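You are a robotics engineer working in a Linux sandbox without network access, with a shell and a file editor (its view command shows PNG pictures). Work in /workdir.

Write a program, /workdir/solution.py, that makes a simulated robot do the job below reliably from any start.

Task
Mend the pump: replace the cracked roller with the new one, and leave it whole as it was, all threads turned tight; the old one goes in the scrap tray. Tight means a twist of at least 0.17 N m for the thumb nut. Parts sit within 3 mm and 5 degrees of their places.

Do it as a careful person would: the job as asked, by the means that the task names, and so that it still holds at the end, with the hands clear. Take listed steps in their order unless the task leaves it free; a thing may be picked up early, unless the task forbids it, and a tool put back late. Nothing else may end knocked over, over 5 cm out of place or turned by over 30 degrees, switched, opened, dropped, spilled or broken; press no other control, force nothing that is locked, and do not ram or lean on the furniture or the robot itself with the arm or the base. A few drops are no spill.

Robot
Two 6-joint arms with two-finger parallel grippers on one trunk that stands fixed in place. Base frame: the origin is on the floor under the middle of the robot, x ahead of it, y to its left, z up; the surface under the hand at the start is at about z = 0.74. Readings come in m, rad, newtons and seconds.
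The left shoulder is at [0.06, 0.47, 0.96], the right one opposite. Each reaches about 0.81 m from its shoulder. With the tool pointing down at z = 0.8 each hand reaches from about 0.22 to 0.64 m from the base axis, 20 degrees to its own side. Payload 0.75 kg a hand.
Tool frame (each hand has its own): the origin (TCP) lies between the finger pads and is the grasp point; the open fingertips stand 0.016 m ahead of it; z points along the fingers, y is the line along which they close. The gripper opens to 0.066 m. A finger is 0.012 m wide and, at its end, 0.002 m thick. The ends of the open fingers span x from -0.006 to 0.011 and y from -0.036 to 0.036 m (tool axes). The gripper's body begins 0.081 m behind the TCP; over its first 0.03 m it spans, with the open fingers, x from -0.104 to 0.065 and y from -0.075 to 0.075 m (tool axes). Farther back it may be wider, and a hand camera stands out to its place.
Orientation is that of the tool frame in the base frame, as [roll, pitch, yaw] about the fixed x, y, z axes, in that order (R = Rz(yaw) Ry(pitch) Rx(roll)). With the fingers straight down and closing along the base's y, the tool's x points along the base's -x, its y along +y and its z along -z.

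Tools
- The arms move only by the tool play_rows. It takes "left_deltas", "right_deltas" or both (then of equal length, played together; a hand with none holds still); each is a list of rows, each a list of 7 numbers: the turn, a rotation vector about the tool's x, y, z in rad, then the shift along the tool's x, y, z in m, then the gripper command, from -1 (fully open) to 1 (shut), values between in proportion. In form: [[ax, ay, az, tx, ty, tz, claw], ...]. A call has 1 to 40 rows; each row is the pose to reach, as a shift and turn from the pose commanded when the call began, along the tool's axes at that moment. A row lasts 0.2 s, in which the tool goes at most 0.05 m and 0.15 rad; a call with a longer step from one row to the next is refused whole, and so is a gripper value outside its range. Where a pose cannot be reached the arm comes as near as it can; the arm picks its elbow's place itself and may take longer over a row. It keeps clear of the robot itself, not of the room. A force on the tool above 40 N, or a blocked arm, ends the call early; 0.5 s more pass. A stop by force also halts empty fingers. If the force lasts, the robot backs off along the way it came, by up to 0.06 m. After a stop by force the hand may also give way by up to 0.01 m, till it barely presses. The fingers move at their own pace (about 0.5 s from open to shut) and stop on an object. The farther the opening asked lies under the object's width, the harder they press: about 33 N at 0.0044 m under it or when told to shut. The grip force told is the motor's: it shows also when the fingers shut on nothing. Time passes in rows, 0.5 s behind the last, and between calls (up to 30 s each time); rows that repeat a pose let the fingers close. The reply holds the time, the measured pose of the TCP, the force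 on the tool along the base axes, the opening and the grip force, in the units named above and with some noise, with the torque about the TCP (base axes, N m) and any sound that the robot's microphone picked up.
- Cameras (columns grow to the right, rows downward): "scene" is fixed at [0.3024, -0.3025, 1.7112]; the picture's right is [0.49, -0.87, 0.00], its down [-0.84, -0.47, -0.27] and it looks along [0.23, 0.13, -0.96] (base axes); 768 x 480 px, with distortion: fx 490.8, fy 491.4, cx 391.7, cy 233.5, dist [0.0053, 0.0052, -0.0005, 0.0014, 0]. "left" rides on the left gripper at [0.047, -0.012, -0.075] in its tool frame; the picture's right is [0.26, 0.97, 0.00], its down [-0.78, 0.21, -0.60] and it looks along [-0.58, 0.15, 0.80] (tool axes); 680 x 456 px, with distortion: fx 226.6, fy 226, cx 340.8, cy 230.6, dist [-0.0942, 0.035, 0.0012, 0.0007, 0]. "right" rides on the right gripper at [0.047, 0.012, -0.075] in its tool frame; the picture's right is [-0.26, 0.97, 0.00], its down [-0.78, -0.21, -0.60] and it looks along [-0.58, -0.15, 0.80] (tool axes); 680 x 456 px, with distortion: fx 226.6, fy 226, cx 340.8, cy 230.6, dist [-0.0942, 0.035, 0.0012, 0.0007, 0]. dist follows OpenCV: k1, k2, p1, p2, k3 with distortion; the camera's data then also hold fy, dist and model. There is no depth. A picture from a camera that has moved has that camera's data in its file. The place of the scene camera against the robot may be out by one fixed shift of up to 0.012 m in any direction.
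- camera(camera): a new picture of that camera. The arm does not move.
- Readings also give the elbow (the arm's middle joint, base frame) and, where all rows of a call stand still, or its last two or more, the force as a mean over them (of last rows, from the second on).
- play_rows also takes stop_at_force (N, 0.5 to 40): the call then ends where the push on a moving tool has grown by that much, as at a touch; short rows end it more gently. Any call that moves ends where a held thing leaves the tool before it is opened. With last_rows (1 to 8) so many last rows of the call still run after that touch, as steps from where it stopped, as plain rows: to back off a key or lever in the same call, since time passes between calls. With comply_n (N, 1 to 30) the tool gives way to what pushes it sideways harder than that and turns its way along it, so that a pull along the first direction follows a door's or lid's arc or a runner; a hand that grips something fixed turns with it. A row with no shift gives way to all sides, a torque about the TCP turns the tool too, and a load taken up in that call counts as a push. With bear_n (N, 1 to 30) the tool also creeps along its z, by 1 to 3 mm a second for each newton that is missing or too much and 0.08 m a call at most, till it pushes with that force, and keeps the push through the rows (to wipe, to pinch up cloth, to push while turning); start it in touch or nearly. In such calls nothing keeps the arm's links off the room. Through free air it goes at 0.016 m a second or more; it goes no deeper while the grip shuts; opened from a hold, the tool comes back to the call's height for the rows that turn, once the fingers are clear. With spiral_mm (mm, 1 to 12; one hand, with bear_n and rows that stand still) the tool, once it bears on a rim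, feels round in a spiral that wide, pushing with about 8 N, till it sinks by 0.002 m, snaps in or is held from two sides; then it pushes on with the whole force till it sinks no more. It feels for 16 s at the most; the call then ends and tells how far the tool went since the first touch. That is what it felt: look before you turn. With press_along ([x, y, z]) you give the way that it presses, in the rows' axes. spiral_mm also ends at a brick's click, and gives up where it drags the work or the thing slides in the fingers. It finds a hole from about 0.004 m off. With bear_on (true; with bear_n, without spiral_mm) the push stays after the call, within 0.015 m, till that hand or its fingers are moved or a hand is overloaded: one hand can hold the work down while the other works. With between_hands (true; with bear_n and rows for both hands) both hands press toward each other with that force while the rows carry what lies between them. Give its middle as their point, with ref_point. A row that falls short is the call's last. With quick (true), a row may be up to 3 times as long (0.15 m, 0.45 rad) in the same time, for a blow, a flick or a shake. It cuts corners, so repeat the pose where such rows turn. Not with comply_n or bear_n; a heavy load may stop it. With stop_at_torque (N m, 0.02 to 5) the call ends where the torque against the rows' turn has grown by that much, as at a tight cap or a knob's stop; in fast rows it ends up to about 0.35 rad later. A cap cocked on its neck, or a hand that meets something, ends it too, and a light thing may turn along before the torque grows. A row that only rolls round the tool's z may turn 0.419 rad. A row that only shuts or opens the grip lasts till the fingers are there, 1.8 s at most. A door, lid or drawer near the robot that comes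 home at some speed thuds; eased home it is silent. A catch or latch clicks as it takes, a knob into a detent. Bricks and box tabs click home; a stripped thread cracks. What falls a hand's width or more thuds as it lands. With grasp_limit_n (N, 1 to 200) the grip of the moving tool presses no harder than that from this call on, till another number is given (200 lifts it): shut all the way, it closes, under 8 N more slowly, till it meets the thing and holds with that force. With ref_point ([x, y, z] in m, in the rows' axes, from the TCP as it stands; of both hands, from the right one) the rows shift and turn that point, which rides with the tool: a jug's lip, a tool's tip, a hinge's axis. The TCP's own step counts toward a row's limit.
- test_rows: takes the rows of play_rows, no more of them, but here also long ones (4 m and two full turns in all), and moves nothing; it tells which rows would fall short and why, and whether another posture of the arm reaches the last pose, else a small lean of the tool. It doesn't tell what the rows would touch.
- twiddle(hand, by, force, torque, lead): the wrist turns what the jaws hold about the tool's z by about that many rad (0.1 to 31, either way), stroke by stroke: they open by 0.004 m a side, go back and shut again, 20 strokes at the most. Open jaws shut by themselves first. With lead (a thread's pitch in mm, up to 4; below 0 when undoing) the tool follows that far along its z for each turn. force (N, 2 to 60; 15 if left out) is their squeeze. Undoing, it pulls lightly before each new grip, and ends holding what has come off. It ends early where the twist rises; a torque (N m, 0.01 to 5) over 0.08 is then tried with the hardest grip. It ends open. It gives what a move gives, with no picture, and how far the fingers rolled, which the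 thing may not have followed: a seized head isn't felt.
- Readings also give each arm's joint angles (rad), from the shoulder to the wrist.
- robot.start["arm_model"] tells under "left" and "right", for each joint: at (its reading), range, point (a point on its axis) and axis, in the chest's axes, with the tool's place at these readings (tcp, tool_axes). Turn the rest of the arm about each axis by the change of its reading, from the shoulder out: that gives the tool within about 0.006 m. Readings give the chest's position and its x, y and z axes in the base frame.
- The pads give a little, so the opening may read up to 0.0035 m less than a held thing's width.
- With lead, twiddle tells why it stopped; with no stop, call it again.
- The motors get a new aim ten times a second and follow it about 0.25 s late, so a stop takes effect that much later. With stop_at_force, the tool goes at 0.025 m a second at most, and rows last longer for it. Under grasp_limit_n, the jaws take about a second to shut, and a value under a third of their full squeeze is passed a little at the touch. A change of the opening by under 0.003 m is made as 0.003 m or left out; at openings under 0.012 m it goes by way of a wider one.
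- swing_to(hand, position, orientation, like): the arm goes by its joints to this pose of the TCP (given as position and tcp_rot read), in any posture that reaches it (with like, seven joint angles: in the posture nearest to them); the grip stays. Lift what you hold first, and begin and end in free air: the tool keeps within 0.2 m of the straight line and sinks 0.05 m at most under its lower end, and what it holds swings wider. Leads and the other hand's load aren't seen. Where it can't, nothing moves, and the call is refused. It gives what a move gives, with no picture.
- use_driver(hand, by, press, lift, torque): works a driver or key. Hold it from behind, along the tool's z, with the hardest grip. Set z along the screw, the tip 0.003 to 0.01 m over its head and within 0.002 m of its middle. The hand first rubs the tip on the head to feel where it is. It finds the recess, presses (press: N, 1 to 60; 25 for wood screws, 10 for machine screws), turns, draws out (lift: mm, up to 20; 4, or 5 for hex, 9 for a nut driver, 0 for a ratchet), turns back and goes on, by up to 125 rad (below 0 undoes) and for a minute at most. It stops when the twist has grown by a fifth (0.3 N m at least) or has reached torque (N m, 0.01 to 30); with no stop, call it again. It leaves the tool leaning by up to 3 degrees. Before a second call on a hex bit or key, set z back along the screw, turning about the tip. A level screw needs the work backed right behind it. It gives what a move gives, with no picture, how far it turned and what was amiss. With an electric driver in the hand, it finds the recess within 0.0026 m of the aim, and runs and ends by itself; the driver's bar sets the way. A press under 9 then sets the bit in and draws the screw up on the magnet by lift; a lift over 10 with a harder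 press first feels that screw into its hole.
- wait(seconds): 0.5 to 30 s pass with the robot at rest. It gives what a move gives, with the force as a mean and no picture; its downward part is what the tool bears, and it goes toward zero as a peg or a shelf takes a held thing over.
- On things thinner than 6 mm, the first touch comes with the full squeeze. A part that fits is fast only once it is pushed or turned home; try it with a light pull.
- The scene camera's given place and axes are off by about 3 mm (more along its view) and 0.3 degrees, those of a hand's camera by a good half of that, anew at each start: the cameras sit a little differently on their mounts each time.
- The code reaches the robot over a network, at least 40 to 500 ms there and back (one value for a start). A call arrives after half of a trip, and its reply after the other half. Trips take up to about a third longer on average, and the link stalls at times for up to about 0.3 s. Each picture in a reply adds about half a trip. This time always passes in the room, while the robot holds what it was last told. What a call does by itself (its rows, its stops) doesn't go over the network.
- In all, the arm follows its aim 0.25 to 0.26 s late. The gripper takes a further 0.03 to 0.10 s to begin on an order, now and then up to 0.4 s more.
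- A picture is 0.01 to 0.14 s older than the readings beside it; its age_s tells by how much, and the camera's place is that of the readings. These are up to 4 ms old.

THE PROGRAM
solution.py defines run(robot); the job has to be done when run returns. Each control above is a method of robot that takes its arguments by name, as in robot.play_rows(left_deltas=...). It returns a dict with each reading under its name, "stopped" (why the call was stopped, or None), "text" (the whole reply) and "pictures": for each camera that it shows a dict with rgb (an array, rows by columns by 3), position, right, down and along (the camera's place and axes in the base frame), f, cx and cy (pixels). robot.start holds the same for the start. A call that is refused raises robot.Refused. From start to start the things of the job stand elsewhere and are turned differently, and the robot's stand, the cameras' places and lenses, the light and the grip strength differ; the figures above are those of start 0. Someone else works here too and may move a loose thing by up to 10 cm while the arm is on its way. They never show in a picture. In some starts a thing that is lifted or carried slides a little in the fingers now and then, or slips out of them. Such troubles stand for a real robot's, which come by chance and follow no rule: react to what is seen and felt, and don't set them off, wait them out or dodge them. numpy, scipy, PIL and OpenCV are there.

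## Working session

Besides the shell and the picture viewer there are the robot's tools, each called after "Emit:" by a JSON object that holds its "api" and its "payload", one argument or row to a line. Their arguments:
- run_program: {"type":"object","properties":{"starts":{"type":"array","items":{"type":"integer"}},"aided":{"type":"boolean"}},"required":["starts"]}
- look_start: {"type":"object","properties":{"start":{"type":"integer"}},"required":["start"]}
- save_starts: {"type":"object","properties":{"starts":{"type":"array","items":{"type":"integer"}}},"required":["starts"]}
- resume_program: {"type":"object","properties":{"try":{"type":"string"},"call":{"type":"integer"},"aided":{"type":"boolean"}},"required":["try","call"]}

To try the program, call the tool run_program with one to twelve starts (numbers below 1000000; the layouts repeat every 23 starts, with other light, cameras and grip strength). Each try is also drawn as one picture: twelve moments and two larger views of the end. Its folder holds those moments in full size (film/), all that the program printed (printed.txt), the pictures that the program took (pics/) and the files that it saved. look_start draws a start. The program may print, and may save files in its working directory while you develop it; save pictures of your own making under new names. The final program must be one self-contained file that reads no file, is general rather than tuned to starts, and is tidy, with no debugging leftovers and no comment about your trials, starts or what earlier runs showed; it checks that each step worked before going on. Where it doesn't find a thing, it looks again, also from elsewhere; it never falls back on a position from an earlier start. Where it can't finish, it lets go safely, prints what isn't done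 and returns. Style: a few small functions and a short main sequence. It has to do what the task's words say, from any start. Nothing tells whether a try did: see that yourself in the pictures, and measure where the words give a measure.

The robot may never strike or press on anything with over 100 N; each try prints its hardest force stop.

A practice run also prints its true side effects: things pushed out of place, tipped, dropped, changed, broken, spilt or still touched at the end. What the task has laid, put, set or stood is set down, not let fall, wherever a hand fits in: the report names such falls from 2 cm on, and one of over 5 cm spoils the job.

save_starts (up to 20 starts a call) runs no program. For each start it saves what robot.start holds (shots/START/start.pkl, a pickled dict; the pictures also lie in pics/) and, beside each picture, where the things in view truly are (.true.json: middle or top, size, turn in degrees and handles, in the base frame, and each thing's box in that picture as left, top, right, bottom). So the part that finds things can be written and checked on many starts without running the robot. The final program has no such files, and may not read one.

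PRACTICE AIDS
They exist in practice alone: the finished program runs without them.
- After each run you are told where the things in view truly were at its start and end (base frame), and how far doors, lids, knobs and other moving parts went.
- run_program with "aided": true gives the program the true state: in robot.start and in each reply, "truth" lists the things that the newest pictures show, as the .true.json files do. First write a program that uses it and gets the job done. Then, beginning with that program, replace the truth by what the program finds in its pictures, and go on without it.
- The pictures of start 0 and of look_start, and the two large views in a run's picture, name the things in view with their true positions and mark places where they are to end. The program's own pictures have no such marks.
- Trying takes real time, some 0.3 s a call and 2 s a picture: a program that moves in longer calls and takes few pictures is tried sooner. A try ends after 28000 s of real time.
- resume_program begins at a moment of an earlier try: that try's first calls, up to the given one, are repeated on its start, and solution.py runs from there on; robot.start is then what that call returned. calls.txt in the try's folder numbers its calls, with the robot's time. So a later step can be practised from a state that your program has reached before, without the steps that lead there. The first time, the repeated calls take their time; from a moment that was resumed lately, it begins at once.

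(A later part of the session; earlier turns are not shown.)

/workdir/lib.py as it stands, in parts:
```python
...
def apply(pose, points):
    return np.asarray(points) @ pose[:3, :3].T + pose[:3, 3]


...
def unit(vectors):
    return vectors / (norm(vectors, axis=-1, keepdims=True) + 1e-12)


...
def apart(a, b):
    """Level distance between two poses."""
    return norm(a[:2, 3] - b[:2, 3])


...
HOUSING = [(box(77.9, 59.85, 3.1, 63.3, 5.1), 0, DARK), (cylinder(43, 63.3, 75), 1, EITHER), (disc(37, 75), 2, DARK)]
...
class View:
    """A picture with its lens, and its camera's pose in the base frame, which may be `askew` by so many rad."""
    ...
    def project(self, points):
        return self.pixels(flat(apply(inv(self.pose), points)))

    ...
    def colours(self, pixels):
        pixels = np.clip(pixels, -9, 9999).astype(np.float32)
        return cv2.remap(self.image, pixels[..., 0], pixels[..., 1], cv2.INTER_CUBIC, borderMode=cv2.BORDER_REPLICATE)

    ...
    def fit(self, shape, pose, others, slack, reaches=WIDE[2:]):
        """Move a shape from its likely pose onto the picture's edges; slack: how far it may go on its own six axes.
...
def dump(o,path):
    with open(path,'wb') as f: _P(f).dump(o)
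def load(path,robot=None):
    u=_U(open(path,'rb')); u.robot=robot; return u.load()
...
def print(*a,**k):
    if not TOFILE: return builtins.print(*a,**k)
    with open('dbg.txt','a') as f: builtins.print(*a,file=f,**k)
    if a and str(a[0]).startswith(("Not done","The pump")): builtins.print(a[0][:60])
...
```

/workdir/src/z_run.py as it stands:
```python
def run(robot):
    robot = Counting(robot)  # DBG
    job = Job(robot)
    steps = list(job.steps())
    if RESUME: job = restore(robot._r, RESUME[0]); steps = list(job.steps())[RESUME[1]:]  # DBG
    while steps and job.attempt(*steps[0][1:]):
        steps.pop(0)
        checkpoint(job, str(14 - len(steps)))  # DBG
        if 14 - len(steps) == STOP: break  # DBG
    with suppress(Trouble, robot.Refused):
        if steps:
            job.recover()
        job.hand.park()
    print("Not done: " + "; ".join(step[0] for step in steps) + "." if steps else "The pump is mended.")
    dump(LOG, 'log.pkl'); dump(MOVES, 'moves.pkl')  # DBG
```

```bash
cd /workdir && sed -n 1,330p src/e_job.py
```

```text
# ---------------------------------------------------------------- the job

TRIES = 5  # at each step
GENTLE, SEATED = 10, 0.15  # the grip that spins a nut, and the twist that no free nut needs
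TIGHT, LOOSE, PITCH = 0.111, 0.117, 0.001  # a nut's heights on the pump, and its way in one turn
LOOKOUTS = [np.array([x, side * y, TABLE]) for side in (1, -1)
            for x, y in ((0.26, 0.05), (0.42, 0.2), (0.6, 0.15), (0.6, 0.35), (0.42, 0.4), (0.26, 0.25))]


class Part(Thing):
    """A loose part of the pump, which comes free `rise` above its seat.

    The fingers take it `hold` above its foot, and at its seat up to `play` rad off square (0: it is not round)."""

    def __init__(self, name, shape, tone, sides, seat, rise, hold, play):
        super().__init__(name, shape, tone, sides)
        self.seat, self.rise, self.hold, self.play = shift(seat[0] / 1000, 0, seat[1]), rise, hold, play

    def grasp(self, hand, pose, yaw=0.0, lean=0.0):
        """The tool's pose in the part's frame, to take it from above as it stands or lies at `pose`."""
        hold, play, square = (self.hold, self.play, 0) if upright(pose) else (self.height / 2, 0, np.pi / 2)
        off = wrap(hand.heading(pose) - bearing(pose[:, 0]) - square, np.pi)
        yaw += hand.heading(pose) - off + np.clip(off, -play, play)
        tool = hand.leaned(shift(*apply(pose, UP * hold)) @ downward(yaw) @ turn(y=-lean))
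        return inv(pose) @ tool @ shift(z=0.003 - 0.008 * tilt(tool))

    def span(self, held):
        """An opening that clears the part."""
        return min(np.ptp(apply(inv(held), self.shape[0][0])[:, 1]) + 0.013, OPEN)


class Bench:
    """What is known of the things on the table. One hand works at a time, while the other is parked."""

    def __init__(self, robot):
        self.robot = robot
        self.hands = [Hand(robot, "left"), Hand(robot, "right")]
        self.pump = Thing("pump", HOUSING, (-0.11, 0.22, -0.78))
        self.tray = Thing("scrap tray", TRAY, (0.89, 0.11, -0.75))
        self.board = Thing("spares board", BOARD, (-0.56, 0.15, -0.5))
        self.nuts = [Part("thumb nut", NUT, (-0.07, 0.19, -1.45), 4, (way * STUD_X, TIGHT), 0.006, 0.011, 2) for way in (1, -1)]
        self.cover = Part("cover", COVER, (-0.07, 0.07, -0.3), 1, (0, 0.075), 0.016, 0.044, 0)
        self.bridge = Part("bridge", BRIDGE, (0.57, -0.38, -0.8), 2, (0, 0.0944), 0.009, 0.007, 0)
        self.old = Part("cracked roller", ROLLER, (0.22, -0.3, -0.75), 2, (PIN_X, 0.066), 0.037, 0.021, 0.15)
        self.new = Part("new roller", ROLLER, (-0.03, 0.09, 0), 2, (PIN_X, 0.066), 0.037, 0.021, 0.15)
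        self.mounted = [self.old, self.bridge, self.cover, *self.nuts]
        self.things = [self.pump, self.tray, self.board, self.new, *self.mounted]
        self.pump_yaw = 0.0
        self.hand, self.load, self.held = self.hands[0], None, None  # held: the tool's pose in the load's frame

    def seat(self, part):
        return self.pump.pose @ part.seat

    def place(self, thing):
        return self.seat(thing) if thing in self.mounted else thing.pose

    def nearest(self, pose, wanted=None):
        """The hand for a place: the wanted one if it reaches there, else the nearer one."""
        if wanted and apart(wanted.shoulder, pose) < Hand.REACH:
            return wanted
        return min(self.hands, key=lambda hand: apart(hand.shoulder, pose))

    def use(self, hand):
        if hand is not self.hand:
            self.hand.park()
            self.hand = hand
        if not hand.calibrated and self.pump.pose is not None:
            self.face(self.pump.pose)
            self.sight()
            hand.calibrated = True

    def face(self, pose, yaw=0.0):
        """Bring the hand's camera over a place, or as near as it goes."""
        hand, reach = self.hand, np.clip(apart(self.hand.shoulder, pose) - 0.01, 0.26, 0.62)
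        place = apply(hand.shoulder @ turn(z=hand.heading(pose)), [reach, 0, 0])
        hand.width = hand.width if self.load else OPEN
        hand.go(hand.above(hand.pose), hand.above(shift(*place) @ downward(hand.heading(pose) + yaw)))

    def hiding(self, but=None):
        """The fingers and their load, which hide things from the hand's camera."""
        if self.load in (None, but):
            return self.hand.fingers()
        return self.hand.fingers() + placed(self.load.opaque, self.hand.pose @ inv(self.held), 30, False)

    def sight(self):
        """Look at the pump, and learn from it where the hand truly is, or else where the pump has slid to."""
        hand, likely = self.hand, self.pump.pose
        view, others, slack = hand.look(), self.hiding(), [0.01] * 3 + [0.05] * 3
        shape = HOUSING + sum((placed(part.opaque, part.seat, 5, False) for part in self.mounted), [])
        pose, quality, information = view.fit(shape, likely, others, slack)
        if quality < 0.85:
            pose = view.search(shape, likely, others, 0.04, 0.002, np.linspace(-0.12, 0.12, 7))
            pose, quality, information = view.fit(shape, pose, others, slack, WIDE)
        measured = likely @ inv(pose) @ hand.pose
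        print('  sight', mm(gap(measured, hand.pose)), round(quality, 2), end=' '); quality < .9 and show(view, placed(shape, pose) + others, 'sight') is None  # DBG
        if quality < 0.65:
            raise Trouble("the pump is not where it was")
        lever = carry(shift(*-measured[:3, 3]) @ likely)
        if not hand.learn(measured, 4 * lever @ inv(information) @ lever.T + np.diag([1e-8] * 3 + [1e-6] * 3)):
            self.place_pump(pose)
        view.pose = hand.pose @ hand.mount
        return view

    def visit_pump(self, yaw=0.0):
        self.use(self.nearest(self.pump.pose))
        self.face(self.pump.pose, yaw)
        return self.sight()

    def place_pump(self, pose):
        """Take the pump to stand level at this pose, and the same way round as before."""
        self.pump_yaw += wrap(bearing(pose[:, 0]) - self.pump_yaw, np.pi)
        self.pump.pose = shift(*pose[:2, 3], TABLE) @ turn(z=self.pump_yaw)
        print('PUMP', mm(gap(self.pump.pose, shift())))  # DBG

    def measure(self, part, view, likely):
        """Where a part is in a close view."""
        others = self.hiding(part)
        pose, quality, _ = view.fit(part.shape, likely, others, np.r_[[0.002] * 3, 0.01 + 0.03 * abs(likely[2, :3])])
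        for start in (likely, view.search(part.shape, likely, others, 0.012, 0.001)):
            other, merit, _ = view.fit(part.shape, start, others, [0.004] * 3 + [0.1] * 3, WIDE)
            if merit > quality + 0.12:
                pose, quality = other, merit
        print('  measure', part.name, mm(gap(pose, likely)), round(quality, 2)); show(view, placed(part.shape, pose) + others, part.name[:3]); LOG.append((part.name, _N[0], view.raw, view.pose, likely, pose, others, self.robot.last.get('truth'), self.pump.pose))  # DBG
        if quality < (0.55 if part not in (self.load, *self.mounted) else 0.45 if part.opaque else 0.2):
            raise Trouble(f"the {part.name} is not where it should be")
        return pose

    def overview(self):
        self.hand.park()
        return View(self.robot.camera(camera="scene")["pictures"]["scene"])

    def close_view(self, pose):
        self.use(self.hand if self.load else self.nearest(pose, self.hand))
        self.face(pose)
        return self.hand.look()

    def views(self, thing):
        """Ever more views in which a thing may show: where it was, where its colour shows, and all over the table."""
        if thing.pose is not None:
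            yield self.close_view(thing.pose)
        overview = self.overview()
        if not isinstance(thing, Part):
            yield overview
        for place in overview.patches(thing) + LOOKOUTS:
            yield self.close_view(shift(*place))

    def spot(self, thing, view):
        """The thing's likeliest pose on the table in a view, and how well it fits there."""
        others = self.hiding() + ([] if thing is self.pump else placed(HOUSING, self.pump.pose, 10, False))
        places = [place for place in view.patches(thing)
                  if view.f * thing.radius > 7 * norm(place - view.pose[:3, 3]) and not self.is_twin(thing, shift(*place))]
        fits = [view.match(thing, place, others) for place in places]
        if isinstance(thing, Part):  # a fit from afar is never sure
            fits = [(pose, quality if apart(pose, view.pose) < 0.2 else min(quality, 0.7)) for pose, quality in fits]
        merit = lambda fit: fit[1] + (fit[1] > 0.7 and thing.pose is not None and apart(fit[0], thing.pose) < 0.02)
        pose, quality = max(fits, key=merit, default=(None, 0))
        print(' find', thing.name, len(places), round(quality, 2), quality and mm(gap(pose, shift()))); show(view, quality and placed(thing.shape, pose) + others, 'find'); LOG.append(('find ' + thing.name, _N[0], view.raw, view.pose, None, pose, others, self.robot.last.get('truth'), self.pump.pose))  # DBG
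        return pose, quality

    def is_twin(self, thing, pose):
        """Whether the other thumb nut, or the roller that stays, is known to be at this pose."""
        if thing in (self.old, self.new):
            return apart(self.pump.pose @ turn(z=np.pi) @ thing.seat, pose) < 0.015
        return thing in self.nuts and any(apart(self.place(nut), pose) < 0.015 for nut in self.nuts if nut is not thing)

    def find(self, thing):
        enough = 0.55 if thing in (self.tray, self.board) else 0.7
        for view in self.views(thing):
            pose, quality = self.spot(thing, view)
            if 0.45 < quality <= enough:
                pose, quality = self.spot(thing, self.close_view(pose))
            if quality > enough:
                thing.pose = pose
                return
        raise Trouble(f"the {thing.name} is nowhere to be seen")

    def pump_is_there(self):
        try:
            self.visit_pump()
        except Trouble:
            self.pump.pose = None
        return self.pump.pose is not None

    def find_pump(self):
        if self.pump.pose is not None and self.pump_is_there():
            return
        for view in self.views(self.pump):
            pose, quality = self.spot(self.pump, view)
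            if quality > 0.45:
                self.place_pump(self.hand.levelled(pose))
                if self.pump_is_there():
                    return
        raise Trouble("the pump is nowhere to be seen")

    def find_on_pump(self, part):
        """Where a part is on the pump, or None. Views from three sides tell its height too."""
        looks, pump = [], self.pump.pose
        for yaw in (0, 1.2, -1.2):
            view, back = self.visit_pump(yaw), pump @ inv(self.pump.pose)
            view.pose = back @ view.pose
            looks.append((view, placed(self.hiding(), back)))
            LOG.append(('survey ' + part.name, _N[0], view.raw, view.pose, part.seat, None, looks[-1][1], self.robot.last.get('truth'), pump))  # DBG
        for guesses in chain([[pump @ part.seat]], (view.perches(part, pump) for view, _ in looks)):
            fits = [fit_all(part, guess, looks) for guess in guesses]
            pose, quality = max(fits, key=lambda fit: fit[1] - self.is_twin(part, fit[0]))
            print(' on pump', part.name, round(quality, 2), mm(gap(inv(pump) @ pose, shift()))); [show(v, placed(part.shape, pose) + o, 'on') for v, o in looks]  # DBG
            if quality > 0.65:
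                return self.pump.pose @ inv(pump) @ pose

    def room(self, part, held):
        """How far the hand keeps from all other things when it reaches for a part."""
        points = apply(part.pose @ held, gripper_points(part.span(held)))
        hulls = [ConvexHull(solid[0]).equations for thing in self.things if thing not in (part, self.board)
                 and self.place(thing) is not None for solid in placed(thing.shape, self.place(thing)) if len(solid[0]) > 48]
        return min((points @ hull[:, :3].T + hull[:, 3]).max(1).min() for hull in hulls)

    def roomy_grasp(self, part):
        """The plainest grasp that has room, and that the arm can make."""
        hand, step = self.hand, np.pi / (6 if part.play and tilt(part.pose) < 0.7 else 2)

        def merit(choice):
            held = part.grasp(hand, part.pose, *choice)
            return min(self.room(part, held), 0.003) - np.abs(choice) @ [0.001, 0.004] + hand.reaches(part.pose @ held)
        return part.grasp(hand, part.pose, *max(product(np.arange(-np.pi, 3, step), (0, 0.3, 0.55)), key=merit))

    def free_spot(self, part, hands, least_reach):
        """A place on the table with room for a part and the fingers, which all these hands reach."""
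        places = BENCH[::5, ::5].reshape(-1, 3)
        away = lambda pose: norm(places[:, :2] - pose[:2, 3], axis=1)
        reach = np.array([away(hand.shoulder) for hand in hands])
        fit = (reach.min(0) > least_reach) & (reach.max(0) < 0.575) & (places[:, 0] > 0.285) & (abs(places[:, 1]) < 0.5)
        room = np.min([away(thing.pose) - thing.radius - part.radius - 0.04 * (thing is self.pump) for thing in self.things
                       if thing.pose is not None and thing not in (part, *self.mounted)], axis=0)
        merit = np.minimum(room, 0.05) - 0.1 * away(shift(0.33, 0.28 * np.mean([hand.sign for hand in hands])))
        return shift(*places[fit][merit[fit].argmax()])


class Job(Bench):
    """The work. Each step raises Trouble if its check fails, and can be begun again after `recover`."""

    def check_hold(self, view):
        """See how the load sits in the fingers now. False if that does not show."""
        if self.hand.opening < EMPTY:
            raise Trouble(f"the {self.load.name} is not in the fingers")
        with suppress(Trouble):
            self.held = inv(self.measure(self.load, view, self.hand.pose @ inv(self.held))) @ self.hand.pose
            return True
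        return False

    def reach_for(self, part, held):
        """Bring the open fingers round a part."""
        hand, mounted = self.hand, part in self.mounted
        hand.width = part.span(held)
        hand.hover((self.seat(part) if mounted else part.pose) @ held)
        view = self.sight() if mounted else hand.look()
        pose = self.seat(part) if mounted else self.measure(part, view, part.pose)
        part.pose = shift(z=max(TABLE - 0.001 - part.foot(pose), 0)) @ pose  # nothing lies under the table's top
        hand.settle(part.pose @ held, 0.001)

    def lift(self, part):
        """Grip a part and pull lightly. True if it comes free; if not, the hand eases back."""
        hand = self.hand
        hand.grip(0)
        state(hand, 'gripped')  # DBG
        gripped, risen = hand.pose, 0
        for pull in (0.014, 0.018, 0.022, 0.026):
            with suppress(Trouble):  # the joints' friction alone can cause a stop
                hand.slide(UP * (part.rise + pull - risen), free=False)
            risen = hand.pose[2, 3] - gripped[2, 3]
            state(hand, f'  risen {risen:.4f}')  # DBG
            if hand.opening < EMPTY or not 0.004 < risen < part.rise + 0.006:
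                break
        if hand.opening > EMPTY and risen < part.rise + 0.002:
            hand.slide(-UP * (abs(risen) + 0.001), free=False)
            return False
        if part in self.mounted:
            self.mounted.remove(part)
        self.load, self.held = part, inv(part.pose) @ gripped
        self.check_hold(hand.look())
        return True

    def take(self, part, held):
        self.reach_for(part, held)
        if not self.lift(part):
            raise Trouble(f"the {part.name} does not come free")

    def let_go(self):
        hand, part = self.hand, self.load
        part.pose, self.load = hand.pose @ inv(self.held), None
        hand.grip(part.span(self.held))
        hand.slide(UP * 0.03)

    def put(self, pose):
        """Set the load down."""
        hand, part = self.hand, self.load
        hand.hover(pose @ self.held, 0.015)
        self.check_hold(hand.look())
        hand.slide(UP * (part.foot(pose) - part.foot(hand.pose @ inv(self.held)) - 0.004), free=False)
        state(hand, 'down'); print(mm(gap(hand.pose @ inv(self.held), pose)))  # DBG
        self.let_go()
        part.pose = self.measure(part, hand.look(), part.resting(part.pose))

    def least_reach(self, part, held=downward(0)):
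        """How far out a part has to stand for the wrist to stay bent, when held thus or as its seat needs it."""
        lean = max(tilt(held), tilt(part.grasp(self.hand_for(part), self.seat(part))))
        return np.clip(0.19 + 0.7 * lean, 0.35, 0.53)

    def set_aside(self, *others):
        """Set the load on a free spot, in reach of other hands too. If it lies, its top points at the shoulder."""
        hand, part = self.hand, self.load
        rest = part.rest(part.pose)
        spot = self.free_spot(part, {hand, *others}, self.least_reach(part, self.held) if upright(rest) else 0.5)
        back = (turn(z=0.4 * hand.sign) @ rest)[:, 2] if abs(rest[2, 2]) < 0.7 else (rest @ self.held)[:, 0]
        self.put(spot @ turn(z=hand.heading(spot) - bearing(-back)) @ rest)

    def tip_up(self, part):
        """Give a part a quarter turn: take it aslant, and set it down aslant with the wrist rolled half round."""
        middle, heading = shift(*apply(part.pose, UP * part.height / 2)), self.hand.heading(part.pose)
        off = wrap(heading - bearing(part.pose[:, 2]), np.pi) if tilt(part.pose) > 0.7 else 0
        self.take(part, inv(part.pose) @ middle @ downward(heading - off) @ turn(y=-0.8) @ shift(z=0.002))
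        pose = middle @ downward(heading + 2.7 * self.hand.sign) @ turn(y=0.68) @ inv(self.held)
        self.put(shift(z=TABLE - part.foot(pose)) @ pose)

    def bring(self, part, hand):
        """See to it that a loose part stands upright in reach of a hand."""
        for again in range(5):
            if part.pose is not None:
                self.use(self.nearest(part.pose, hand))
            self.find(part)
            if upright(part.pose) and self.least_reach(part) - 0.025 < apart(hand.shoulder, part.pose) < Hand.REACH:
```

```bash
cd /workdir && sed -n 330,620p src/e_job.py
```

```text
            if upright(part.pose) and self.least_reach(part) - 0.025 < apart(hand.shoulder, part.pose) < Hand.REACH:
                if again or self.room(part, part.grasp(hand, part.pose)) > 0.003:
                    return
            self.use(self.nearest(part.pose, self.hand))
            self.square_up(part)
            self.take(part, self.roomy_grasp(part))
            self.set_aside(hand)
            if not upright(part.pose):
                self.tip_up(part)
        raise Trouble(f"the {part.name} does not stand in reach")

    def square_up(self, part, held=downward(0)):
        """Of the poses that an upright part's symmetry allows, choose the one that lets the hand face it."""
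        if upright(part.pose):
            angle = self.hand.heading(part.pose) - bearing(-(part.pose @ held)[:, 0])
            part.pose = part.pose @ turn(z=angle if part.play else angle - wrap(angle, np.pi))

    def hand_for(self, part):
        """The hand that takes a part to where it belongs."""
        return self.nearest((self.tray if part is self.old else self.pump).pose)

    def fetch(self, part, goal):
        """Get a part into the hand that serves its goal, held as that goal needs it."""
        hand = self.hand_for(part)
        if part in self.mounted:
            self.use(self.nearest(self.pump.pose))
            self.take(part, part.grasp(self.hand, self.seat(part)))
            if self.hand is hand:
                return
            self.set_aside(hand)
        self.bring(part, hand)
        self.use(hand)
        held = part.grasp(hand, goal)
        self.square_up(part, held)
        self.take(part, held)

    def press_home(self, part):
        """Lower the load onto its seat, ever more firmly where it sticks once it is in. True if it gets there."""
        hand, push, before = self.hand, 0.003, 1
        while push < 0.02:
            miss = gap(self.seat(part), hand.pose @ inv(self.held))
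            left = -miss[2]
            print('  press', mm(miss), hand.force)  # DBG
            if left > before - 0.001:
                if left < 0.0025:
                    self.check_hold(self.sight())
                    return (hand.pose @ inv(self.held) - self.seat(part))[2, 3] < 0.003
                if left > part.rise - 0.003:
                    break
                push += 0.005
            before = left
            try:
                hand.slide(np.r_[miss[:2], -min(left, 0.009) - push], free=False)
            except Trouble:
                break
        return False

    def mount(self, part):
        if part in self.mounted:
            return
        self.fetch(part, self.seat(part))
        hand = self.hand
        hand.hover(self.seat(part) @ self.held, part.rise + 0.014)
        for k in range(8):
            if not self.check_hold(self.sight()):
                raise Trouble(f"the {part.name} sits askew in the fingers")
            home = self.seat(part) @ self.held
            way = apply(turn(z=2.4 * k), [0.0005 * np.sqrt(k), 0, part.rise + 0.005])
            hand.go(hand.offset(hand.angles(home), way), speed=0.04)
            hand.settle(shift(*way) @ home, 0.0005)
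            if self.press_home(part):
                break
            hand.slide(UP * (home[2, 3] - hand.pose[2, 3] + part.rise + 0.013), free=False)
        else:
            raise Trouble(f"the {part.name} does not go onto its seat")
        self.mounted.append(part)
        self.let_go()
        view = self.sight()
        if not self.seated(part, self.measure(part, view, self.seat(part))):
            raise Trouble(f"the {part.name} does not sit as it should")

    def seated(self, part, pose):
        """Whether a part at this pose is on its seat; a nut's is anywhere along its thread."""
        off, height = inv(self.seat(part)) @ pose, pose[2, 3] - TABLE
        if part in self.nuts:
            off[2, 3] = height - np.clip(height, TIGHT, LOOSE)
        return norm(off[:3, 3]) < 0.0028 and tilt(off) < 0.08 and upright(off)

    def set_to(self, nut):
        """Bring the fingers round a nut on the pump. Gives the widest sweep that the arm has there."""
        self.use(self.nearest(self.seat(nut)))
        self.reach_for(nut, nut.grasp(self.hand, self.seat(nut)))
        return self.hand.take_stance()

    def stroke(self, nut, sweep, force):
        """Swing back with open fingers, grip the nut and turn it from -sweep to sweep. Gives the twist at the end."""
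        hand, hold, height = self.hand, UP * 0.0075, nut.seat[2, 3] - PITCH * sweep / np.pi
        hand.wind(apply(nut.pose, hold), -sweep, 0.036)
        with suppress(Trouble):
            nut.pose = self.measure(nut, hand.look(), shift(*nut.pose[:3, 3]))
        miss = apply(nut.pose, hold) - hand.pose[:3, 3]
        print('    miss', mm(np.r_[miss, 0, 0, 0]))  # DBG
        if norm(miss[:2]) > 0.0025 or abs(miss[2]) > 0.004:
            hand.settle(shift(*miss) @ hand.pose, 0.002, 0.0035)
        nut.seat[2, 3] = min(nut.seat[2, 3], height)  # the safe guess, should the stroke be cut short
        hand.wind(hand.pose[:3, 3], sweep, 0, force)
        state(hand, f'stroke {sweep:.2f} twist {hand.twist:.2f}'); print([(o['centre'][2], o['yaw']) for o in LOG[-1][7] or [] if 'nut' in o['name'] and norm(o['centre'] - nut.pose[:3, 3]) < .03])  # DBG
        if hand.opening < 0.018:
            raise Trouble("the fingers lost the thumb nut")
        nut.seat[2, 3] = np.clip(height, TIGHT, LOOSE)
        return hand.twist

    def unscrew(self, nut):
        """Spin a nut up to just short of its thread's end, then turn on and pull by turns till it comes off."""
        widest = self.set_to(nut)
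        left = (LOOSE - nut.seat[2, 3]) / PITCH * np.pi - 0.65
        if left > 0:
            self.stroke(nut, -0.4, HARD)
            for _ in range(count := int(left / widest) + 1):
                self.stroke(nut, -left / count, GENTLE)
        for _ in range(10):
            self.stroke(nut, -min(0.7, widest), GENTLE)
            if self.lift(nut):
                return self.hand.rise()
        self.leave(nut)
        raise Trouble("the thumb nut does not come off")

    def tighten(self, nut):
        """Spin a nut down, then feel for its seat in short strokes, and go on till the twist has been firm."""
        widest = self.set_to(nut)
        twist, firmness = self.stroke(nut, 0.25, HARD), 0
        most = 0.12 if self.hand.stance is None else 0.08  # that one stroke counts: a leaning hand feels less surely
        while twist < SEATED and (left := (nut.seat[2, 3] - TIGHT) / PITCH * np.pi) > 0.9:
            self.stroke(nut, min(left - 0.6, widest), GENTLE)
        for _ in range(30):
            twist = self.stroke(nut, 0.1 if twist > SEATED else 0.25, HARD)
            firmness += np.clip(twist - SEATED, 0, most)
            if firmness > 0.21:
                return self.leave(nut)
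        self.leave(nut)
        raise Trouble("the thumb nut does not get tight")

    def fasten(self, nut):
        if nut not in self.mounted:
            nut.seat[2, 3] = LOOSE
        self.mount(nut)
        self.tighten(nut)

    def leave(self, nut):
        """Draw the fingers off a nut, and check that it has come as far as it was turned."""
        hand = self.hand
        hand.wind(hand.pose[:3, 3], 0, 0.038)
        hand.slide(UP * 0.035)
        height = self.measure(nut, self.sight(), self.seat(nut))[2, 3] - TABLE
        hand.rise()
        if abs(height - nut.seat[2, 3]) > 0.0025:
            nut.seat[2, 3] = np.clip(height - PITCH, TIGHT, LOOSE)
            raise Trouble("the thumb nut has not followed the fingers")

    def look_round(self):
        for hand in self.hands:
            hand.park()
            hand.see_fingers()
        self.find_pump()
        self.find(self.tray)
        with suppress(Trouble):
            self.find(self.board)
        self.new.pose = self.board.pose

    def lay_ready(self):
        self.find(self.new)
        self.bring(self.new, self.hand_for(self.new))

    def take_off(self, part):
        if part not in self.mounted:
            return self.find(part)
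        if part in self.nuts:
            self.unscrew(part)
        else:
            self.fetch(part, self.seat(part))
        self.set_aside()

    def spot_crack(self):
        """The cracked roller is the one that has gone brown."""
        tops = np.array([disc(7.5, 94, x) for x in (-PIN_X, PIN_X)])
        brown = np.median(self.visit_pump().tones(apply(self.pump.pose, tops)) @ [1, -1, 0], axis=1)
        print('brown', brown)  # DBG
        if not brown.min() < min(brown.max() - 0.3, 0.5):
            raise Trouble("the rollers cannot be told apart")
        way = np.sign(brown[1] - brown[0])
        self.old.seat[0, 3] = way * PIN_X / 1000
        self.new.seat = self.old.seat @ shift(-way * 0.0007)  # its rim has to get past the tube

    def in_tray(self, part):
        self.find(self.tray)
        self.find(part)
        middle = apply(inv(self.tray.pose) @ part.pose, UP * part.height / 2)
        return (abs(middle) < [0.06, 0.045, 0.03]).all()

    def scrap(self, part):
        if part in self.mounted or not self.in_tray(part):
            self.fetch(part, self.tray.pose)
            self.find(self.tray)
            spot = shift(*self.tray.pose[:2, 3], TABLE + 0.004)
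            self.put(spot @ turn(z=self.hand.heading(spot) - bearing(-self.held[:, 0])))

    def recover(self):
        """Come clear with empty fingers, whatever was going on."""
        hand, part = self.hand, self.load
        if part:
            hand.grip(0)
        if part and hand.opening < EMPTY:
            part.pose, self.load = hand.pose @ inv(self.held), None
        if not self.load:
            hand.grip(min(hand.opening + 0.012, max(hand.width, 0.037)))
        if hand.pose[2, 3] < TRAVEL - 0.02:
            hand.slide(UP * 0.04, free=False)
        hand.rise()
        if self.load:
            self.set_aside()

    def grope(self, part):
        """Feel for the cover's handle on the pump, since a clear thing does not show there. Gives its pose, or None."""
        hand, held = self.hand, part.grasp(self.hand, self.seat(part))
        hand.width = 0.036
        hand.hover(self.seat(part) @ held, 0.035)
        self.sight()
        hand.settle(shift(z=0.02) @ self.seat(part) @ held, 0.002)
        for hand.width in (0.036, 0.036, 0.036, 0.036, 0.028, 0.02, 0):
            hand.slide(-UP * min(gap(hand.pose, self.seat(part) @ held)[2], 0.005), free=False)
            state(hand, 'grope')  # DBG
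        return hand.pose @ inv(held) if hand.opening > EMPTY else None

    def clear_pump(self, part):
        """See whether a part is on its seat. If it lies on the pump in any other way, take it off."""
        pose = self.find_on_pump(part) if part.opaque else self.grope(part)
        if part in self.mounted:
            self.mounted.remove(part)
        if pose is None:
            return
        part.pose = pose
        if not part.opaque:
            self.lift(part)
        elif self.seated(part, pose):
            return self.mounted.append(part)
        else:
            self.square_up(part)
            self.take(part, self.roomy_grasp(part))
        self.set_aside()

    def review(self, part=None):
        """Look what has become of the pump, and of a part that was last seen on or over it."""
        self.find_pump()
        if part and self.place(part) is not None and apart(self.place(part), self.pump.pose) < 0.15:
            self.clear_pump(part)

    def attempt(self, step, *part):
        for again in range(TRIES):
            try:
                if again:
                    self.recover()
                    self.review(*part)
                step(*part)
                return True
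            except (Trouble, self.robot.Refused) as trouble:
                print(f"Trouble: {trouble}.")
                state(self.hand, 'trouble'); truth(self.robot)  # DBG
        return False

    def steps(self):
        yield "find the pump and the scrap tray", self.look_round
        yield "lay the new roller ready", self.lay_ready
        for part in (*self.nuts, self.cover, self.bridge):
            yield f"take off the {part.name}", self.take_off, part
        yield "tell which roller is cracked", self.spot_crack
        yield "put it in the scrap tray", self.scrap, self.old
        for part in (self.new, self.bridge, self.cover):
            yield f"mount the {part.name}", self.mount, part
        for nut in self.nuts:
            yield "screw a thumb nut on tight", self.fasten, nut
        yield "check the scrap tray", self.scrap, self.old
```

```bash
cd /workdir && ls runs | tail -20; ls runs/044_start2308 | head -50; cat runs/044_start2308/dbg.txt | head -80; cat v.sh m.sh b.sh final.sh tr.sh
```

```text
042_start1166
042_start1170
042_start1172
043_start2301
043_start2303
043_start2304
043_start2308
043_start2309
043_start2310
043_start2313
043_start2314
043_start2317
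043_start2318
043_start2319
043_start2321
044_start2303
044_start2304
044_start2308
044_start2309
044_start2319
calls.txt
ck_1.pkl
d001_fingers.jpg
d002_fingers.jpg
d003_find.jpg
d004_find.jpg
d005_find.jpg
d006_sight.jpg
d007_sight.jpg
d008_sight.jpg
d009_sight.jpg
d010_sight.jpg
d011_sight.jpg
d012_sight.jpg
dbg.txt
film
film.png
log.pkl
moves.pkl
pics
printed.txt
solution.py
left fingers [-2.1  0.3  4.1][-0. -0.  0.] 0.96
right fingers [ 1.8  0.  -1.7][-0.  0.  0.] 1.0
 find pump 4 0.75 [466.5 -58.8 742.6][ 0.1 -0.  97.3]
PUMP [466.8 -59.2 740. ][  0.    0.  -82.7]
  sight [0.2 6.9 1.1][ 0.3 -3.6  4.1] 0.97 chi 7
  sight [-0.5 -0.8  0.1][ 0.1 -0.2 -0. ] 0.91 chi 0
 find scrap tray 1 0.77 [ 548.3 -304.7  741.4][-0.  -0.  93.5]
 find spares board 1 0.94 [549.2 198.  742.1][-0.   0.  83.1]
== CHECKPOINT 1 call 15 t 24.4
  sight [ 2.4 -1.7  2.3][3.3 1.  0.5] 0.63 Trouble: the pump is not where it was.
trouble t 33.4 p [436.4 -21.1 929.8] op 0.066 F [-0.2  0.8  0.3] M [0.38 0.12 0.  ] gf 0.1 []
   T dosing pump housing [0.46, -0.059, 0.801] -83.0 0;   T pump roller [0.464, -0.041, 0.82] -83.0 0;   T new roller [0.563, 0.263, 0.751] -10.0 90;   T roller bridge [0.466, -0.058, 0.84] -83.0 0;   T pump cover [0.466, -0.058, 0.841] -83.0 0;   T thumb nut [0.458, 0.002, 0.86] -83.0 0;   T thumb nut [0.473, -0.119, 0.86] -83.0 0;   T cracked roller [0.468, -0.075, 0.82] -83.0 0;   T doser spares board [0.548, 0.196, 0.75] -97.0 0;   T scrap tray [0.546, -0.304, 0.752] -87.0 0;   T doser leaflet [0.789, -0.049, 0.873] -77.0 0;
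  sight [ 0.3  0.3 -0.3][-0.1  0.2 -0.1] 0.91 chi 0
  sight [-0.4  7.7  2.6][ 1.   0.2 -0.7] 0.65 Trouble: the pump is not where it was.
trouble t 57.4 p [436.4 -22.5 928.7] op 0.066 F [ 10.3 -14.    3.6] M [ 0.27  0.19 -0.01] gf 0.1 []
   T dosing pump housing [0.46, -0.059, 0.801] -83.0 0;   T pump roller [0.464, -0.041, 0.82] -83.0 0;   T new roller [0.563, 0.263, 0.751] -10.0 90;   T roller bridge [0.466, -0.058, 0.84] -83.0 0;   T pump cover [0.466, -0.058, 0.841] -83.0 0;   T thumb nut [0.458, 0.002, 0.86] -83.0 0;   T thumb nut [0.473, -0.119, 0.86] -83.0 0;   T cracked roller [0.468, -0.075, 0.82] -83.0 0;   T doser spares board [0.548, 0.196, 0.75] -97.0 0;   T scrap tray [0.546, -0.304, 0.752] -87.0 0;   T doser leaflet [0.789, -0.049, 0.873] -77.0 0;
  sight [-0.6 -0.6 -0. ][ 0.3 -0.4  0.2] 0.87 chi 0
  sight [ 2.6 -1.2  2.3][3.1 0.8 0.3] 0.64 Trouble: the pump is not where it was.
trouble t 81.5 p [436.5 -21.8 931.5] op 0.066 F [-10.3  15.4  -6.1] M [-0.25 -0.18 -0.05] gf 0.1 []
   T dosing pump housing [0.46, -0.059, 0.801] -83.0 0;   T pump roller [0.464, -0.041, 0.82] -83.0 0;   T new roller [0.563, 0.263, 0.751] -10.0 90;   T roller bridge [0.466, -0.058, 0.84] -83.0 0;   T pump cover [0.466, -0.058, 0.841] -83.0 0;   T thumb nut [0.458, 0.002, 0.86] -83.0 0;   T thumb nut [0.473, -0.119, 0.86] -83.0 0;   T cracked roller [0.468, -0.075, 0.82] -83.0 0;   T doser spares board [0.548, 0.196, 0.75] -97.0 0;   T scrap tray [0.546, -0.304, 0.752] -87.0 0;   T doser leaflet [0.789, -0.049, 0.873] -77.0 0;
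  sight [-0.1  0.5 -0.3][-0.1  0.  -0.1] 0.9 chi 0
  sight [ 2.6 -1.9  2.4][3.7 1.1 0.5] 0.61 Trouble: the pump is not where it was.
trouble t 105.7 p [436.2 -21.5 929. ] op 0.066 F [ 6.9 -8.6  0.7] M [0.24 0.15 0.02] gf 0.1 []
   T dosing pump housing [0.46, -0.059, 0.801] -83.0 0;   T pump roller [0.464, -0.041, 0.82] -83.0 0;   T new roller [0.563, 0.263, 0.751] -10.0 90;   T roller bridge [0.466, -0.058, 0.84] -83.0 0;   T pump cover [0.466, -0.058, 0.841] -83.0 0;   T thumb nut [0.458, 0.002, 0.86] -83.0 0;   T thumb nut [0.473, -0.119, 0.86] -83.0 0;   T cracked roller [0.468, -0.075, 0.82] -83.0 0;   T doser spares board [0.548, 0.196, 0.75] -97.0 0;   T scrap tray [0.546, -0.304, 0.752] -87.0 0;   T doser leaflet [0.789, -0.049, 0.873] -77.0 0;
  sight [ 0.1 -0.4 -0.1][ 0.2 -0.3  0.1] 0.88 chi 0
  sight [ 2.1 -1.2  2. ][3.2 0.8 0.4] 0.64 Trouble: the pump is not where it was.
trouble t 129.9 p [437.  -21.8 931.7] op 0.066 F [-0.4  2.7 -1.5] M [ 0.16  0.12 -0.03] gf 0.1 []
   T dosing pump housing [0.46, -0.059, 0.801] -83.0 0;   T pump roller [0.464, -0.041, 0.82] -83.0 0;   T new roller [0.563, 0.263, 0.751] -10.0 90;   T roller bridge [0.466, -0.058, 0.84] -83.0 0;   T pump cover [0.466, -0.058, 0.841] -83.0 0;   T thumb nut [0.458, 0.002, 0.86] -83.0 0;   T thumb nut [0.473, -0.119, 0.86] -83.0 0;   T cracked roller [0.468, -0.075, 0.82] -83.0 0;   T doser spares board [0.548, 0.196, 0.75] -97.0 0;   T scrap tray [0.546, -0.304, 0.752] -87.0 0;   T doser leaflet [0.789, -0.049, 0.873] -77.0 0;
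Not done: lay the new roller ready; take off the thumb nut; take off the thumb nut; take off the cover; take off the bridge; tell which roller is cracked; put it in the scrap tray; mount the new roller; mount the bridge; mount the cover; screw a thumb nut on tight; screw a thumb nut on tight; check the scrap tray.
#!/bin/bash
# v.sh run from to : condensed log between checkpoints
sed -n "/CHECKPOINT $2 /,/CHECKPOINT $3 /p" $(ls /workdir/runs/$1/dbg.txt /workdir/runs/$1/printed.txt 2>/dev/null | head -1) | grep -v "^   T " | sed -E 's/(miss|press) (\[[^]]*\])\[[^]]*\]/\1 \2/; s/ M \[[^]]*\]//; s/; the commanded pose is now the measured one//; s/ +/ /g; s/\[ /[/g; s/ \[\]$//' | awk '{ if ($1=="miss") printf "%s", substr($0,6); else printf "\n%s", $0 }' | cut -c1-230
#!/bin/bash
# m.sh run cols scale n1 n2 ...
cd /workdir; r=$1; c=$2; s=$3; shift 3; f=""; for n in "$@"; do f="$f $(ls runs/$r/d$(printf %03d $n)_*)"; done
python mont.py $c $f; python -c "
import cv2; im=cv2.imread('v/m.png'); cv2.imwrite('v/m.png',cv2.resize(im,None,fx=$s,fy=$s,interpolation=cv2.INTER_AREA))"
#!/bin/bash
# usage: b.sh [extra python line]   (debug build)
cd /workdir; cat src/[a-f]_*.py src/dbg.py > lib.py; (cat lib.py; if [ -f "$1" ]; then cat $1; else cat src/z_run.py; echo "$1"; fi) > solution.py; python -c "import ast;ast.parse(open('solution.py').read())"
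#!/bin/bash
cd /workdir; cat src/[a-e]_*.py src/z_run.py | grep -v "# DBG" > solution.py; python -c "import ast;ast.parse(open('solution.py').read())"; wc solution.py
#!/bin/bash
# tr.sh runprefix : troubles in short
for d in /workdir/runs/$1*; do echo "== $(basename $d)"; grep -hoE "(Trouble: .{0,75}|! DROP.*|== CHECKPOINT [0-9]+| on pump.{0,42}|Not done.{0,30}|The pump is mended)" $d/dbg.txt | sed -E 's/== CHECKPOINT /#/; s/Trouble: /T:/; s/stopped in row [0-9]+ //; s/ +/ /g; s/ on pump [a-z ]+/ on /; s/\]\[.*/]/; s/T:injected drop.//; s/the force on the tool passed its limit at/F/; s/ \(the read.*//' | tr '\n' ' '; echo; done
```

```bash
cd /workdir && ls runs/044_start2303 | grep sight; grep -n "sight\|Trouble\|CHECK" runs/044_start2303/dbg.txt | tail -70 | cut -c1-150; ls keep keep/q2308 | head -40
```

```text
d008_sight.jpg
d009_sight.jpg
d136_sight.jpg
d138_sight.jpg
d140_sight.jpg
d142_sight.jpg
d144_sight.jpg
d146_sight.jpg
d148_sight.jpg
d150_sight.jpg
d152_sight.jpg
5:  sight [ -7.2 -21.7  -0.6][ 0.9 -3.3 -0.5] 0.92 chi 8
6:  sight [-1.1 -0.3 -0.6][ 0.4 -0.6  0.3] 0.93 chi 2
9:== CHECKPOINT 1 call 14 t 20.9
12:== CHECKPOINT 2 call 18 t 29.7
13:  sight [ -4.4 -25.9   1.4][-0.5  4.7 -0.8] 0.82 chi 11
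14:  sight [ 3.5 -1.8 -2.6][ 1.1  1.  -0.1] 0.78 chi 12
143:== CHECKPOINT 3 call 123 t 264.3
144:  sight [-1.8  2.2 -0.6][-0.1 -0.3  2.9] 0.97 chi 51
193:== CHECKPOINT 4 call 168 t 367.1
194:  sight [ 0.9 -0.1 -0.6][ 0.1 -0.3  0.9] 0.95 chi 7
205:== CHECKPOINT 5 call 181 t 395.2
206:  sight [ 0.7 -0.4 -0.3][ 0.1 -0.1  0. ] 0.97 chi 1
217:== CHECKPOINT 6 call 194 t 423.0
218:  sight [-0.1 -0.3  0.5][ 0.2 -0.   0. ] 0.96 chi 0
220:== CHECKPOINT 7 call 196 t 429.0
221:  sight [-0.   0.  -0.4][-0.   0.2  0. ] 0.96 chi 1
249:== CHECKPOINT 8 call 232 t 501.6
252:Trouble: the new roller is not where it should be.
255:  sight [-0.2 -0.3  0.6][ 0.2 -0.1 -0. ] 0.97 chi 1
263:  sight [-0.2 -0.5 -0.4][-0.  -0.1 -0.1] 0.96 chi 0
274:  sight [0.1 0.  0.1][-0.1  0.2  0.1] 0.98 chi 0
276:  sight [-0.1  0.2 -0.4][ 0.1 -0.1  0. ] 0.98 chi 0
278:== CHECKPOINT 9 call 267 t 569.7
287:  sight [-0.1 -0.2  0.4][-0.  -0.1 -0. ] 0.97 chi 0
293:  sight [-0.   0.2  0. ][-0.1 -0.2 -0.1] 0.97 chi 0
300:  sight [-0.2  0.2  0.2][-0.1  0.1 -0. ] 0.98 chi 0
302:  sight [ 0.1 -0.1 -0.2][ 0.1 -0.1  0. ] 0.99 chi 0
304:== CHECKPOINT 10 call 291 t 614.4
312:Trouble: the cover is not in the fingers.
315:  sight [-0.  -0.   1.4][ 0.2 -0.2  0. ] 0.96 chi 4
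324:  sight [-0.4 -0.4 -0.6][ 0.1 -0.   0. ] 0.96 chi 1
335:  sight [-0.1  0.  -0.2][ 0.  -0.1 -0. ] 0.96 chi 0
337:  sight [-0.  -0.1 -0. ][ 0.  0. -0.] 0.94 chi 0
339:== CHECKPOINT 11 call 331 t 692.2
348:  sight [0.5 0.3 0.2][-0.2  0.1 -0. ] 0.95 chi 0
358:  sight [-0.2 -0.1 -0.4][-0.1  0.  -0. ] 0.96 chi 0
368:  sight [ 0.1 -0.3 -0. ][-0.1  0.  -0.2] 0.94 chi 0
374:  sight [-0.3 -0.   0.4][-0.  0.  0.] 0.93 chi 0
376:  sight [-0.   0.3 -0.1][-0.1 -0.1 -0.1] 0.97 chi 0
378:  sight [0.  0.4 0.7][-0.1  0.  -0. ] 0.97 chi 1
527:  sight [ 6.   4.1 -0.9][0.2 0.3 3.6] 0.94 chi 129
530:== CHECKPOINT 12 call 483 t 991.3
539:  sight [ 1.5 -2.9  3.1][ 2.3  0.3 -0.1] 0.86 chi 43
545:  sight [ 0.4 -3.8  2.4][ 3.   0.2 -0.1] 0.85 chi 57
547:  sight [ 3.2 -3.6  1.2][ 1.6  0.1 -1.4] 0.84 chi 33
558:  sight [ 0.8 -4.5  1.7][ 2.6  0.3 -0.7] 0.81 chi 34
568:  sight [ 0.6 -4.   1.7][ 2.1  0.3 -0.2] 0.79 chi 26
576:  sight [ 1.5 -4.3  1.2][ 2.1  0.2 -0.6] 0.77 chi 24
583:  sight [ 1.  -4.   1.4][ 2.5  0.4 -0.2] 0.76 chi 29
591:  sight [ 3.9 -4.6 -3.8][ 2.   2.6 -0.2] 0.68 chi 29
602:  sight [ 4.8 -4.1 -3.9][ 2.1  3.2 -0.5] 0.69 chi 39
608:Trouble: the thumb nut does not go onto its seat.
615:  sight [-1.5  1.8 -2.3][-3.5 -0.8 -0.1] 0.95 chi 108
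626:  sight [-1.5 13.4 -2.4][-3.8 -1.3  0.9] 0.96 chi 134
633:  sight [-3.2  9.5 -2.5][-3.8 -1.2 -0.1] 0.97 chi 114
639:  sight [-2.9  9.  -2.8][-3.8 -1.1  0. ] 0.96 chi 101
646:  sight [-2.7  8.8 -2.6][-3.8 -1.3 -0. ] 0.97 chi 94
652:  sight [-2.7  9.2 -2.9][-3.9 -1.1  0. ] 0.97 chi 99
662:  sight [-3.   9.1 -2.8][-3.8 -1.2 -0. ] 0.96 chi 91
673:  sight [-2.7  9.  -2.7][-3.8 -1.2 -0. ] 0.96 chi 91
682:  sight [-2.8  9.3 -2.7][-3.9 -1.1  0.1] 0.96 chi 84
694:Trouble: the thumb nut does not go onto its seat.
701:  sight [-4.5  7.  -2.4][-3.5 -0.6 -0.8] 0.94 chi 70
710:  sight [-1.7  5.1 -2.3][-2.4 -1.  -0. ] 0.93 chi 50
718:  sight [-1.1  2.7 -1.2][-1.6 -0.6  0.1] 0.95 chi 23
720:  sight [-0.9  2.  -0. ][-1.1 -0.5  0. ] 0.94 chi 10
722:  sight [-0.4  1.7 -0.6][-0.9 -0.2  0. ] 0.96 chi 5
775:  sight [ 0.4  0.8 -0.3][-0.7 -0.1 -0.1] 0.95 chi 2
777:== CHECKPOINT 13 call 707 t 1394.8
780:== CHECKPOINT 14 call 712 t 1405.4
keep:
f2303
f2308
f2309
f2319
p2303
p2308
p2309
p2319
q2304
q2308

keep/q2308:
000_left.json
000_left.png
000_right.json
000_right.png
000_scene.json
000_scene.png
002_left.json
002_left.png
004_right.json
004_right.png
007_scene.json
007_scene.png
011_right.json
011_right.png
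013_right.json
013_right.png
016_scene.json
016_scene.png
018_scene.json
018_scene.png
022_left.json
022_left.png
023_scene.json
023_scene.png
031_right.json
031_right.png
035_left.json
```

View /workdir/runs/044_start2308/d006_sight.jpg

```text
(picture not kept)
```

View /workdir/runs/044_start2303/d138_sight.jpg

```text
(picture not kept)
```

```bash
cd /workdir && ls -la runs/*/log.pkl 2>/dev/null | awk '{print $5/1e6, $9}'; du -sh keep/*; for d in runs/04[234]*; do echo $d $(ls $d/pics 2>/dev/null | wc -l); done; cat keep/q2308/022_left.json; df -h . | tail -1
```

```text
13.4485 runs/003_start0/log.pkl
3.1053 runs/004_start0/log.pkl
3.10582 runs/004_start1/log.pkl
3.09241 runs/005_start1/log.pkl
26.5526 runs/006_start10/log.pkl
35.9104 runs/006_start19/log.pkl
22.8062 runs/006_start4/log.pkl
16.0754 runs/007_start19/log.pkl
22.3367 runs/013_start4/log.pkl
5e-06 runs/015_start4/log.pkl
5e-06 runs/022_start4/log.pkl
5e-06 runs/023_start4/log.pkl
18.0723 runs/025_start4/log.pkl
34.1929 runs/026_start4/log.pkl
36.1229 runs/026_start8/log.pkl
7.91155 runs/028_start0/log.pkl
15.3815 runs/028_start4/log.pkl
17.251 runs/031_start0/log.pkl
7.88186 runs/031_start1/log.pkl
34.1206 runs/039_start303/log.pkl
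32.3387 runs/039_start309/log.pkl
40.6296 runs/039_start312/log.pkl
37.0949 runs/041_start325/log.pkl
36.1646 runs/041_start327/log.pkl
165.401 runs/044_start2303/log.pkl
71.7757 runs/044_start2304/log.pkl
3.38822 runs/044_start2308/log.pkl
101.762 runs/044_start2309/log.pkl
123.517 runs/044_start2319/log.pkl
3.6M	keep/f2303
3.4M	keep/f2308
3.6M	keep/f2309
3.3M	keep/f2319
63M	keep/p2303
72M	keep/p2308
55M	keep/p2309
66M	keep/p2319
34M	keep/q2304
12M	keep/q2308
runs/042_start1150 0
runs/042_start1152 0
runs/042_start1153 0
runs/042_start1155 0
runs/042_start1156 0
runs/042_start1157 0
runs/042_start1161 0
runs/042_start1162 0
runs/042_start1165 0
runs/042_start1166 0
runs/042_start1170 0
runs/042_start1172 0
runs/043_start2301 264
runs/043_start2303 332
runs/043_start2304 270
runs/043_start2308 330
runs/043_start2309 264
runs/043_start2310 248
runs/043_start2313 290
runs/043_start2314 314
runs/043_start2317 306
runs/043_start2318 236
runs/043_start2319 296
runs/043_start2321 318
runs/044_start2303 402
runs/044_start2304 190
runs/044_start2308 48
runs/044_start2309 248
runs/044_start2319 308
{"position": [0.3819, 0.0284, 0.9997], "right": [0.6188, 0.7817, -0.0774], "down": [0.4987, -0.3149, 0.8075], "along": [0.6069, -0.5383, -0.5846], "f": 226.6, "cx": 340.8, "cy": 230.6, "fy": 226.0, "dist": [-0.0942, 0.035, 0.0012, 0.0007, 0], "model": "radial", "age_s": 0.046}/dev/vda        252G  6.2G   75G   8% /
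```

```bash
cd /workdir && for s in 2301 2304 2310 2313 2314 2317 2318 2321; do cp -r runs/043_start$s/pics keep/p$s; done; for s in 2303 2309 2319; do cp -r runs/044_start$s/pics keep/q$s; done
cat > t41.py <<'E'
# split logs into small per-entry files
from lib import *
import glob,os
os.makedirs('keep/ent',exist_ok=True)
for f in sorted(glob.glob('runs/0[34][1-9]*/log.pkl')):
    try: L=load(f)
    except Exception as e: print(f,e); continue
    n=0
    for k,e in enumerate(L):
        if len(e)<9 or e[8] is None: continue
        dump(e,f"keep/ent/{f.split('/')[1]}_{k:03d}.pkl"); n+=1
    print(f,len(L),n)
E
python t41.py; du -sh keep/ent; head -30 runs/043_start2303/printed.txt; ls shots | wc -l; ls shots | tr '\n' ' '
```

```text
runs/031_start0/log.pkl 18 17
runs/031_start1/log.pkl 8 7
runs/039_start303/log.pkl 36 34
runs/039_start309/log.pkl 34 32
runs/039_start312/log.pkl 43 42
runs/041_start325/log.pkl 39 38
runs/041_start327/log.pkl 38 37
runs/044_start2303/log.pkl 176 175
runs/044_start2304/log.pkl 74 73
runs/044_start2308/log.pkl 3 2
runs/044_start2309/log.pkl 108 106
runs/044_start2319/log.pkl 131 129
627M	keep/ent
Trouble: the thumb nut does not sit as it should.
The pump is mended.
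43
0 1 10 100 11 12 13 14 15 16 17 18 19 2 20 21 22 24 25 26 27 29 3 30 31 32 33 34 37 38 4 44 47 48 5 50 54 6 7 73 77 8 9 
```

```bash
cd /workdir && cat > t42.py <<'E'
# strips of the housing's sides at grazing angles
from lib import *
import glob
rows=[]
for f in sorted(glob.glob('keep/ent/*')):
    name,n,raw,vp,likely,pose,others,tr,pump=load(f)
    if raw['rgb'].shape[1]!=680 or apart(vp,pump)>0.15: continue
    v=View(raw); v.pose=vp
    p,q,_=v.fit(HOUSING,pump,others,[.003]*3+[.02]*3,(4,3,2,2))
    c=apply(inv(p),vp[:3,3])*1000
    for ax,h,o in ((0,77.9,59.85),(1,59.85,77.9)):
        d=abs(c[ax])-h
        if -8<d<45 and q>.75:
            ang=np.degrees(np.arctan2(d,c[2]-30))
            rows.append((ang,f,ax,np.sign(c[ax]),p,q,c))
print(len(rows))
dump(rows,'keep/graze.pkl')
print(np.histogram([r[0] for r in rows],bins=np.arange(-3,16,1)))
E
python t42.py
```

```text
114
(array([ 4, 10, 10, 14,  3,  2,  9,  1,  2,  2,  7,  7, 28,  8,  1,  0,  1,  5]), array([-3, -2, -1,  0,  1,  2,  3,  4,  5,  6,  7,  8,  9, 10, 11, 12, 13, 14, 15]))
```

```bash
cd /workdir && cat > t43.py <<'E'
from lib import *
rows=sorted(load('keep/graze.pkl'),key=lambda r:r[0])
tiles=[];last=-9
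for ang,f,ax,sg,p,q,c in rows:
    if ang-last<0.6 or ang<0: continue
    last=ang
    name,n,raw,vp,likely,pose,others,tr,pump=load(f)
    v=View(raw); v.pose=vp
    h=(77.9,59.85)[ax]; o=(59.85,77.9)[ax]
    t=np.linspace(-o,o,200); P=np.zeros((200,3)); P[:,ax]=sg*h; P[:,1-ax]=t; P[:,2]=58.2
    B=P.copy(); B[:,2]=8.2; I=P.copy(); I[:,ax]-=sg*3
    a,b,i=(v.project(apply(p,x/1000)) for x in (P,B,I))
    tang=unit(np.gradient(a,axis=0)); nn=tang[:,::-1]*[1,-1]; nn*=np.sign(((a-i)*nn).sum(1))[:,None]
    s=np.arange(-10,22,.25)
    im=v.colours(a[None]+s[:,None,None]*nn[None])
    im=(255*(np.clip(im,0,255)/255)**.7).astype(np.uint8)[...,::-1].copy()
    w=((b-a)*nn).sum(1)
    for k in range(0,200,12):
        im[40,k]=(0,255,0); im[int(np.clip(40+4*w[k],0,127)),k]=(0,0,255)
    im=cv2.resize(im,None,fx=1.5,fy=1.5,interpolation=cv2.INTER_NEAREST)
    cv2.putText(im,f'{ang:.1f} q{q:.2f} {f[-12:-4]}',(2,14),0,.45,(0,255,255),1); tiles.append(im)
while len(tiles)%5: tiles.append(tiles[0]*0)
cv2.imwrite('v/m.png',np.vstack([np.hstack(tiles[k:k+5]) for k in range(0,len(tiles),5)]))
E
python t43.py
```

```text
(no output)
```

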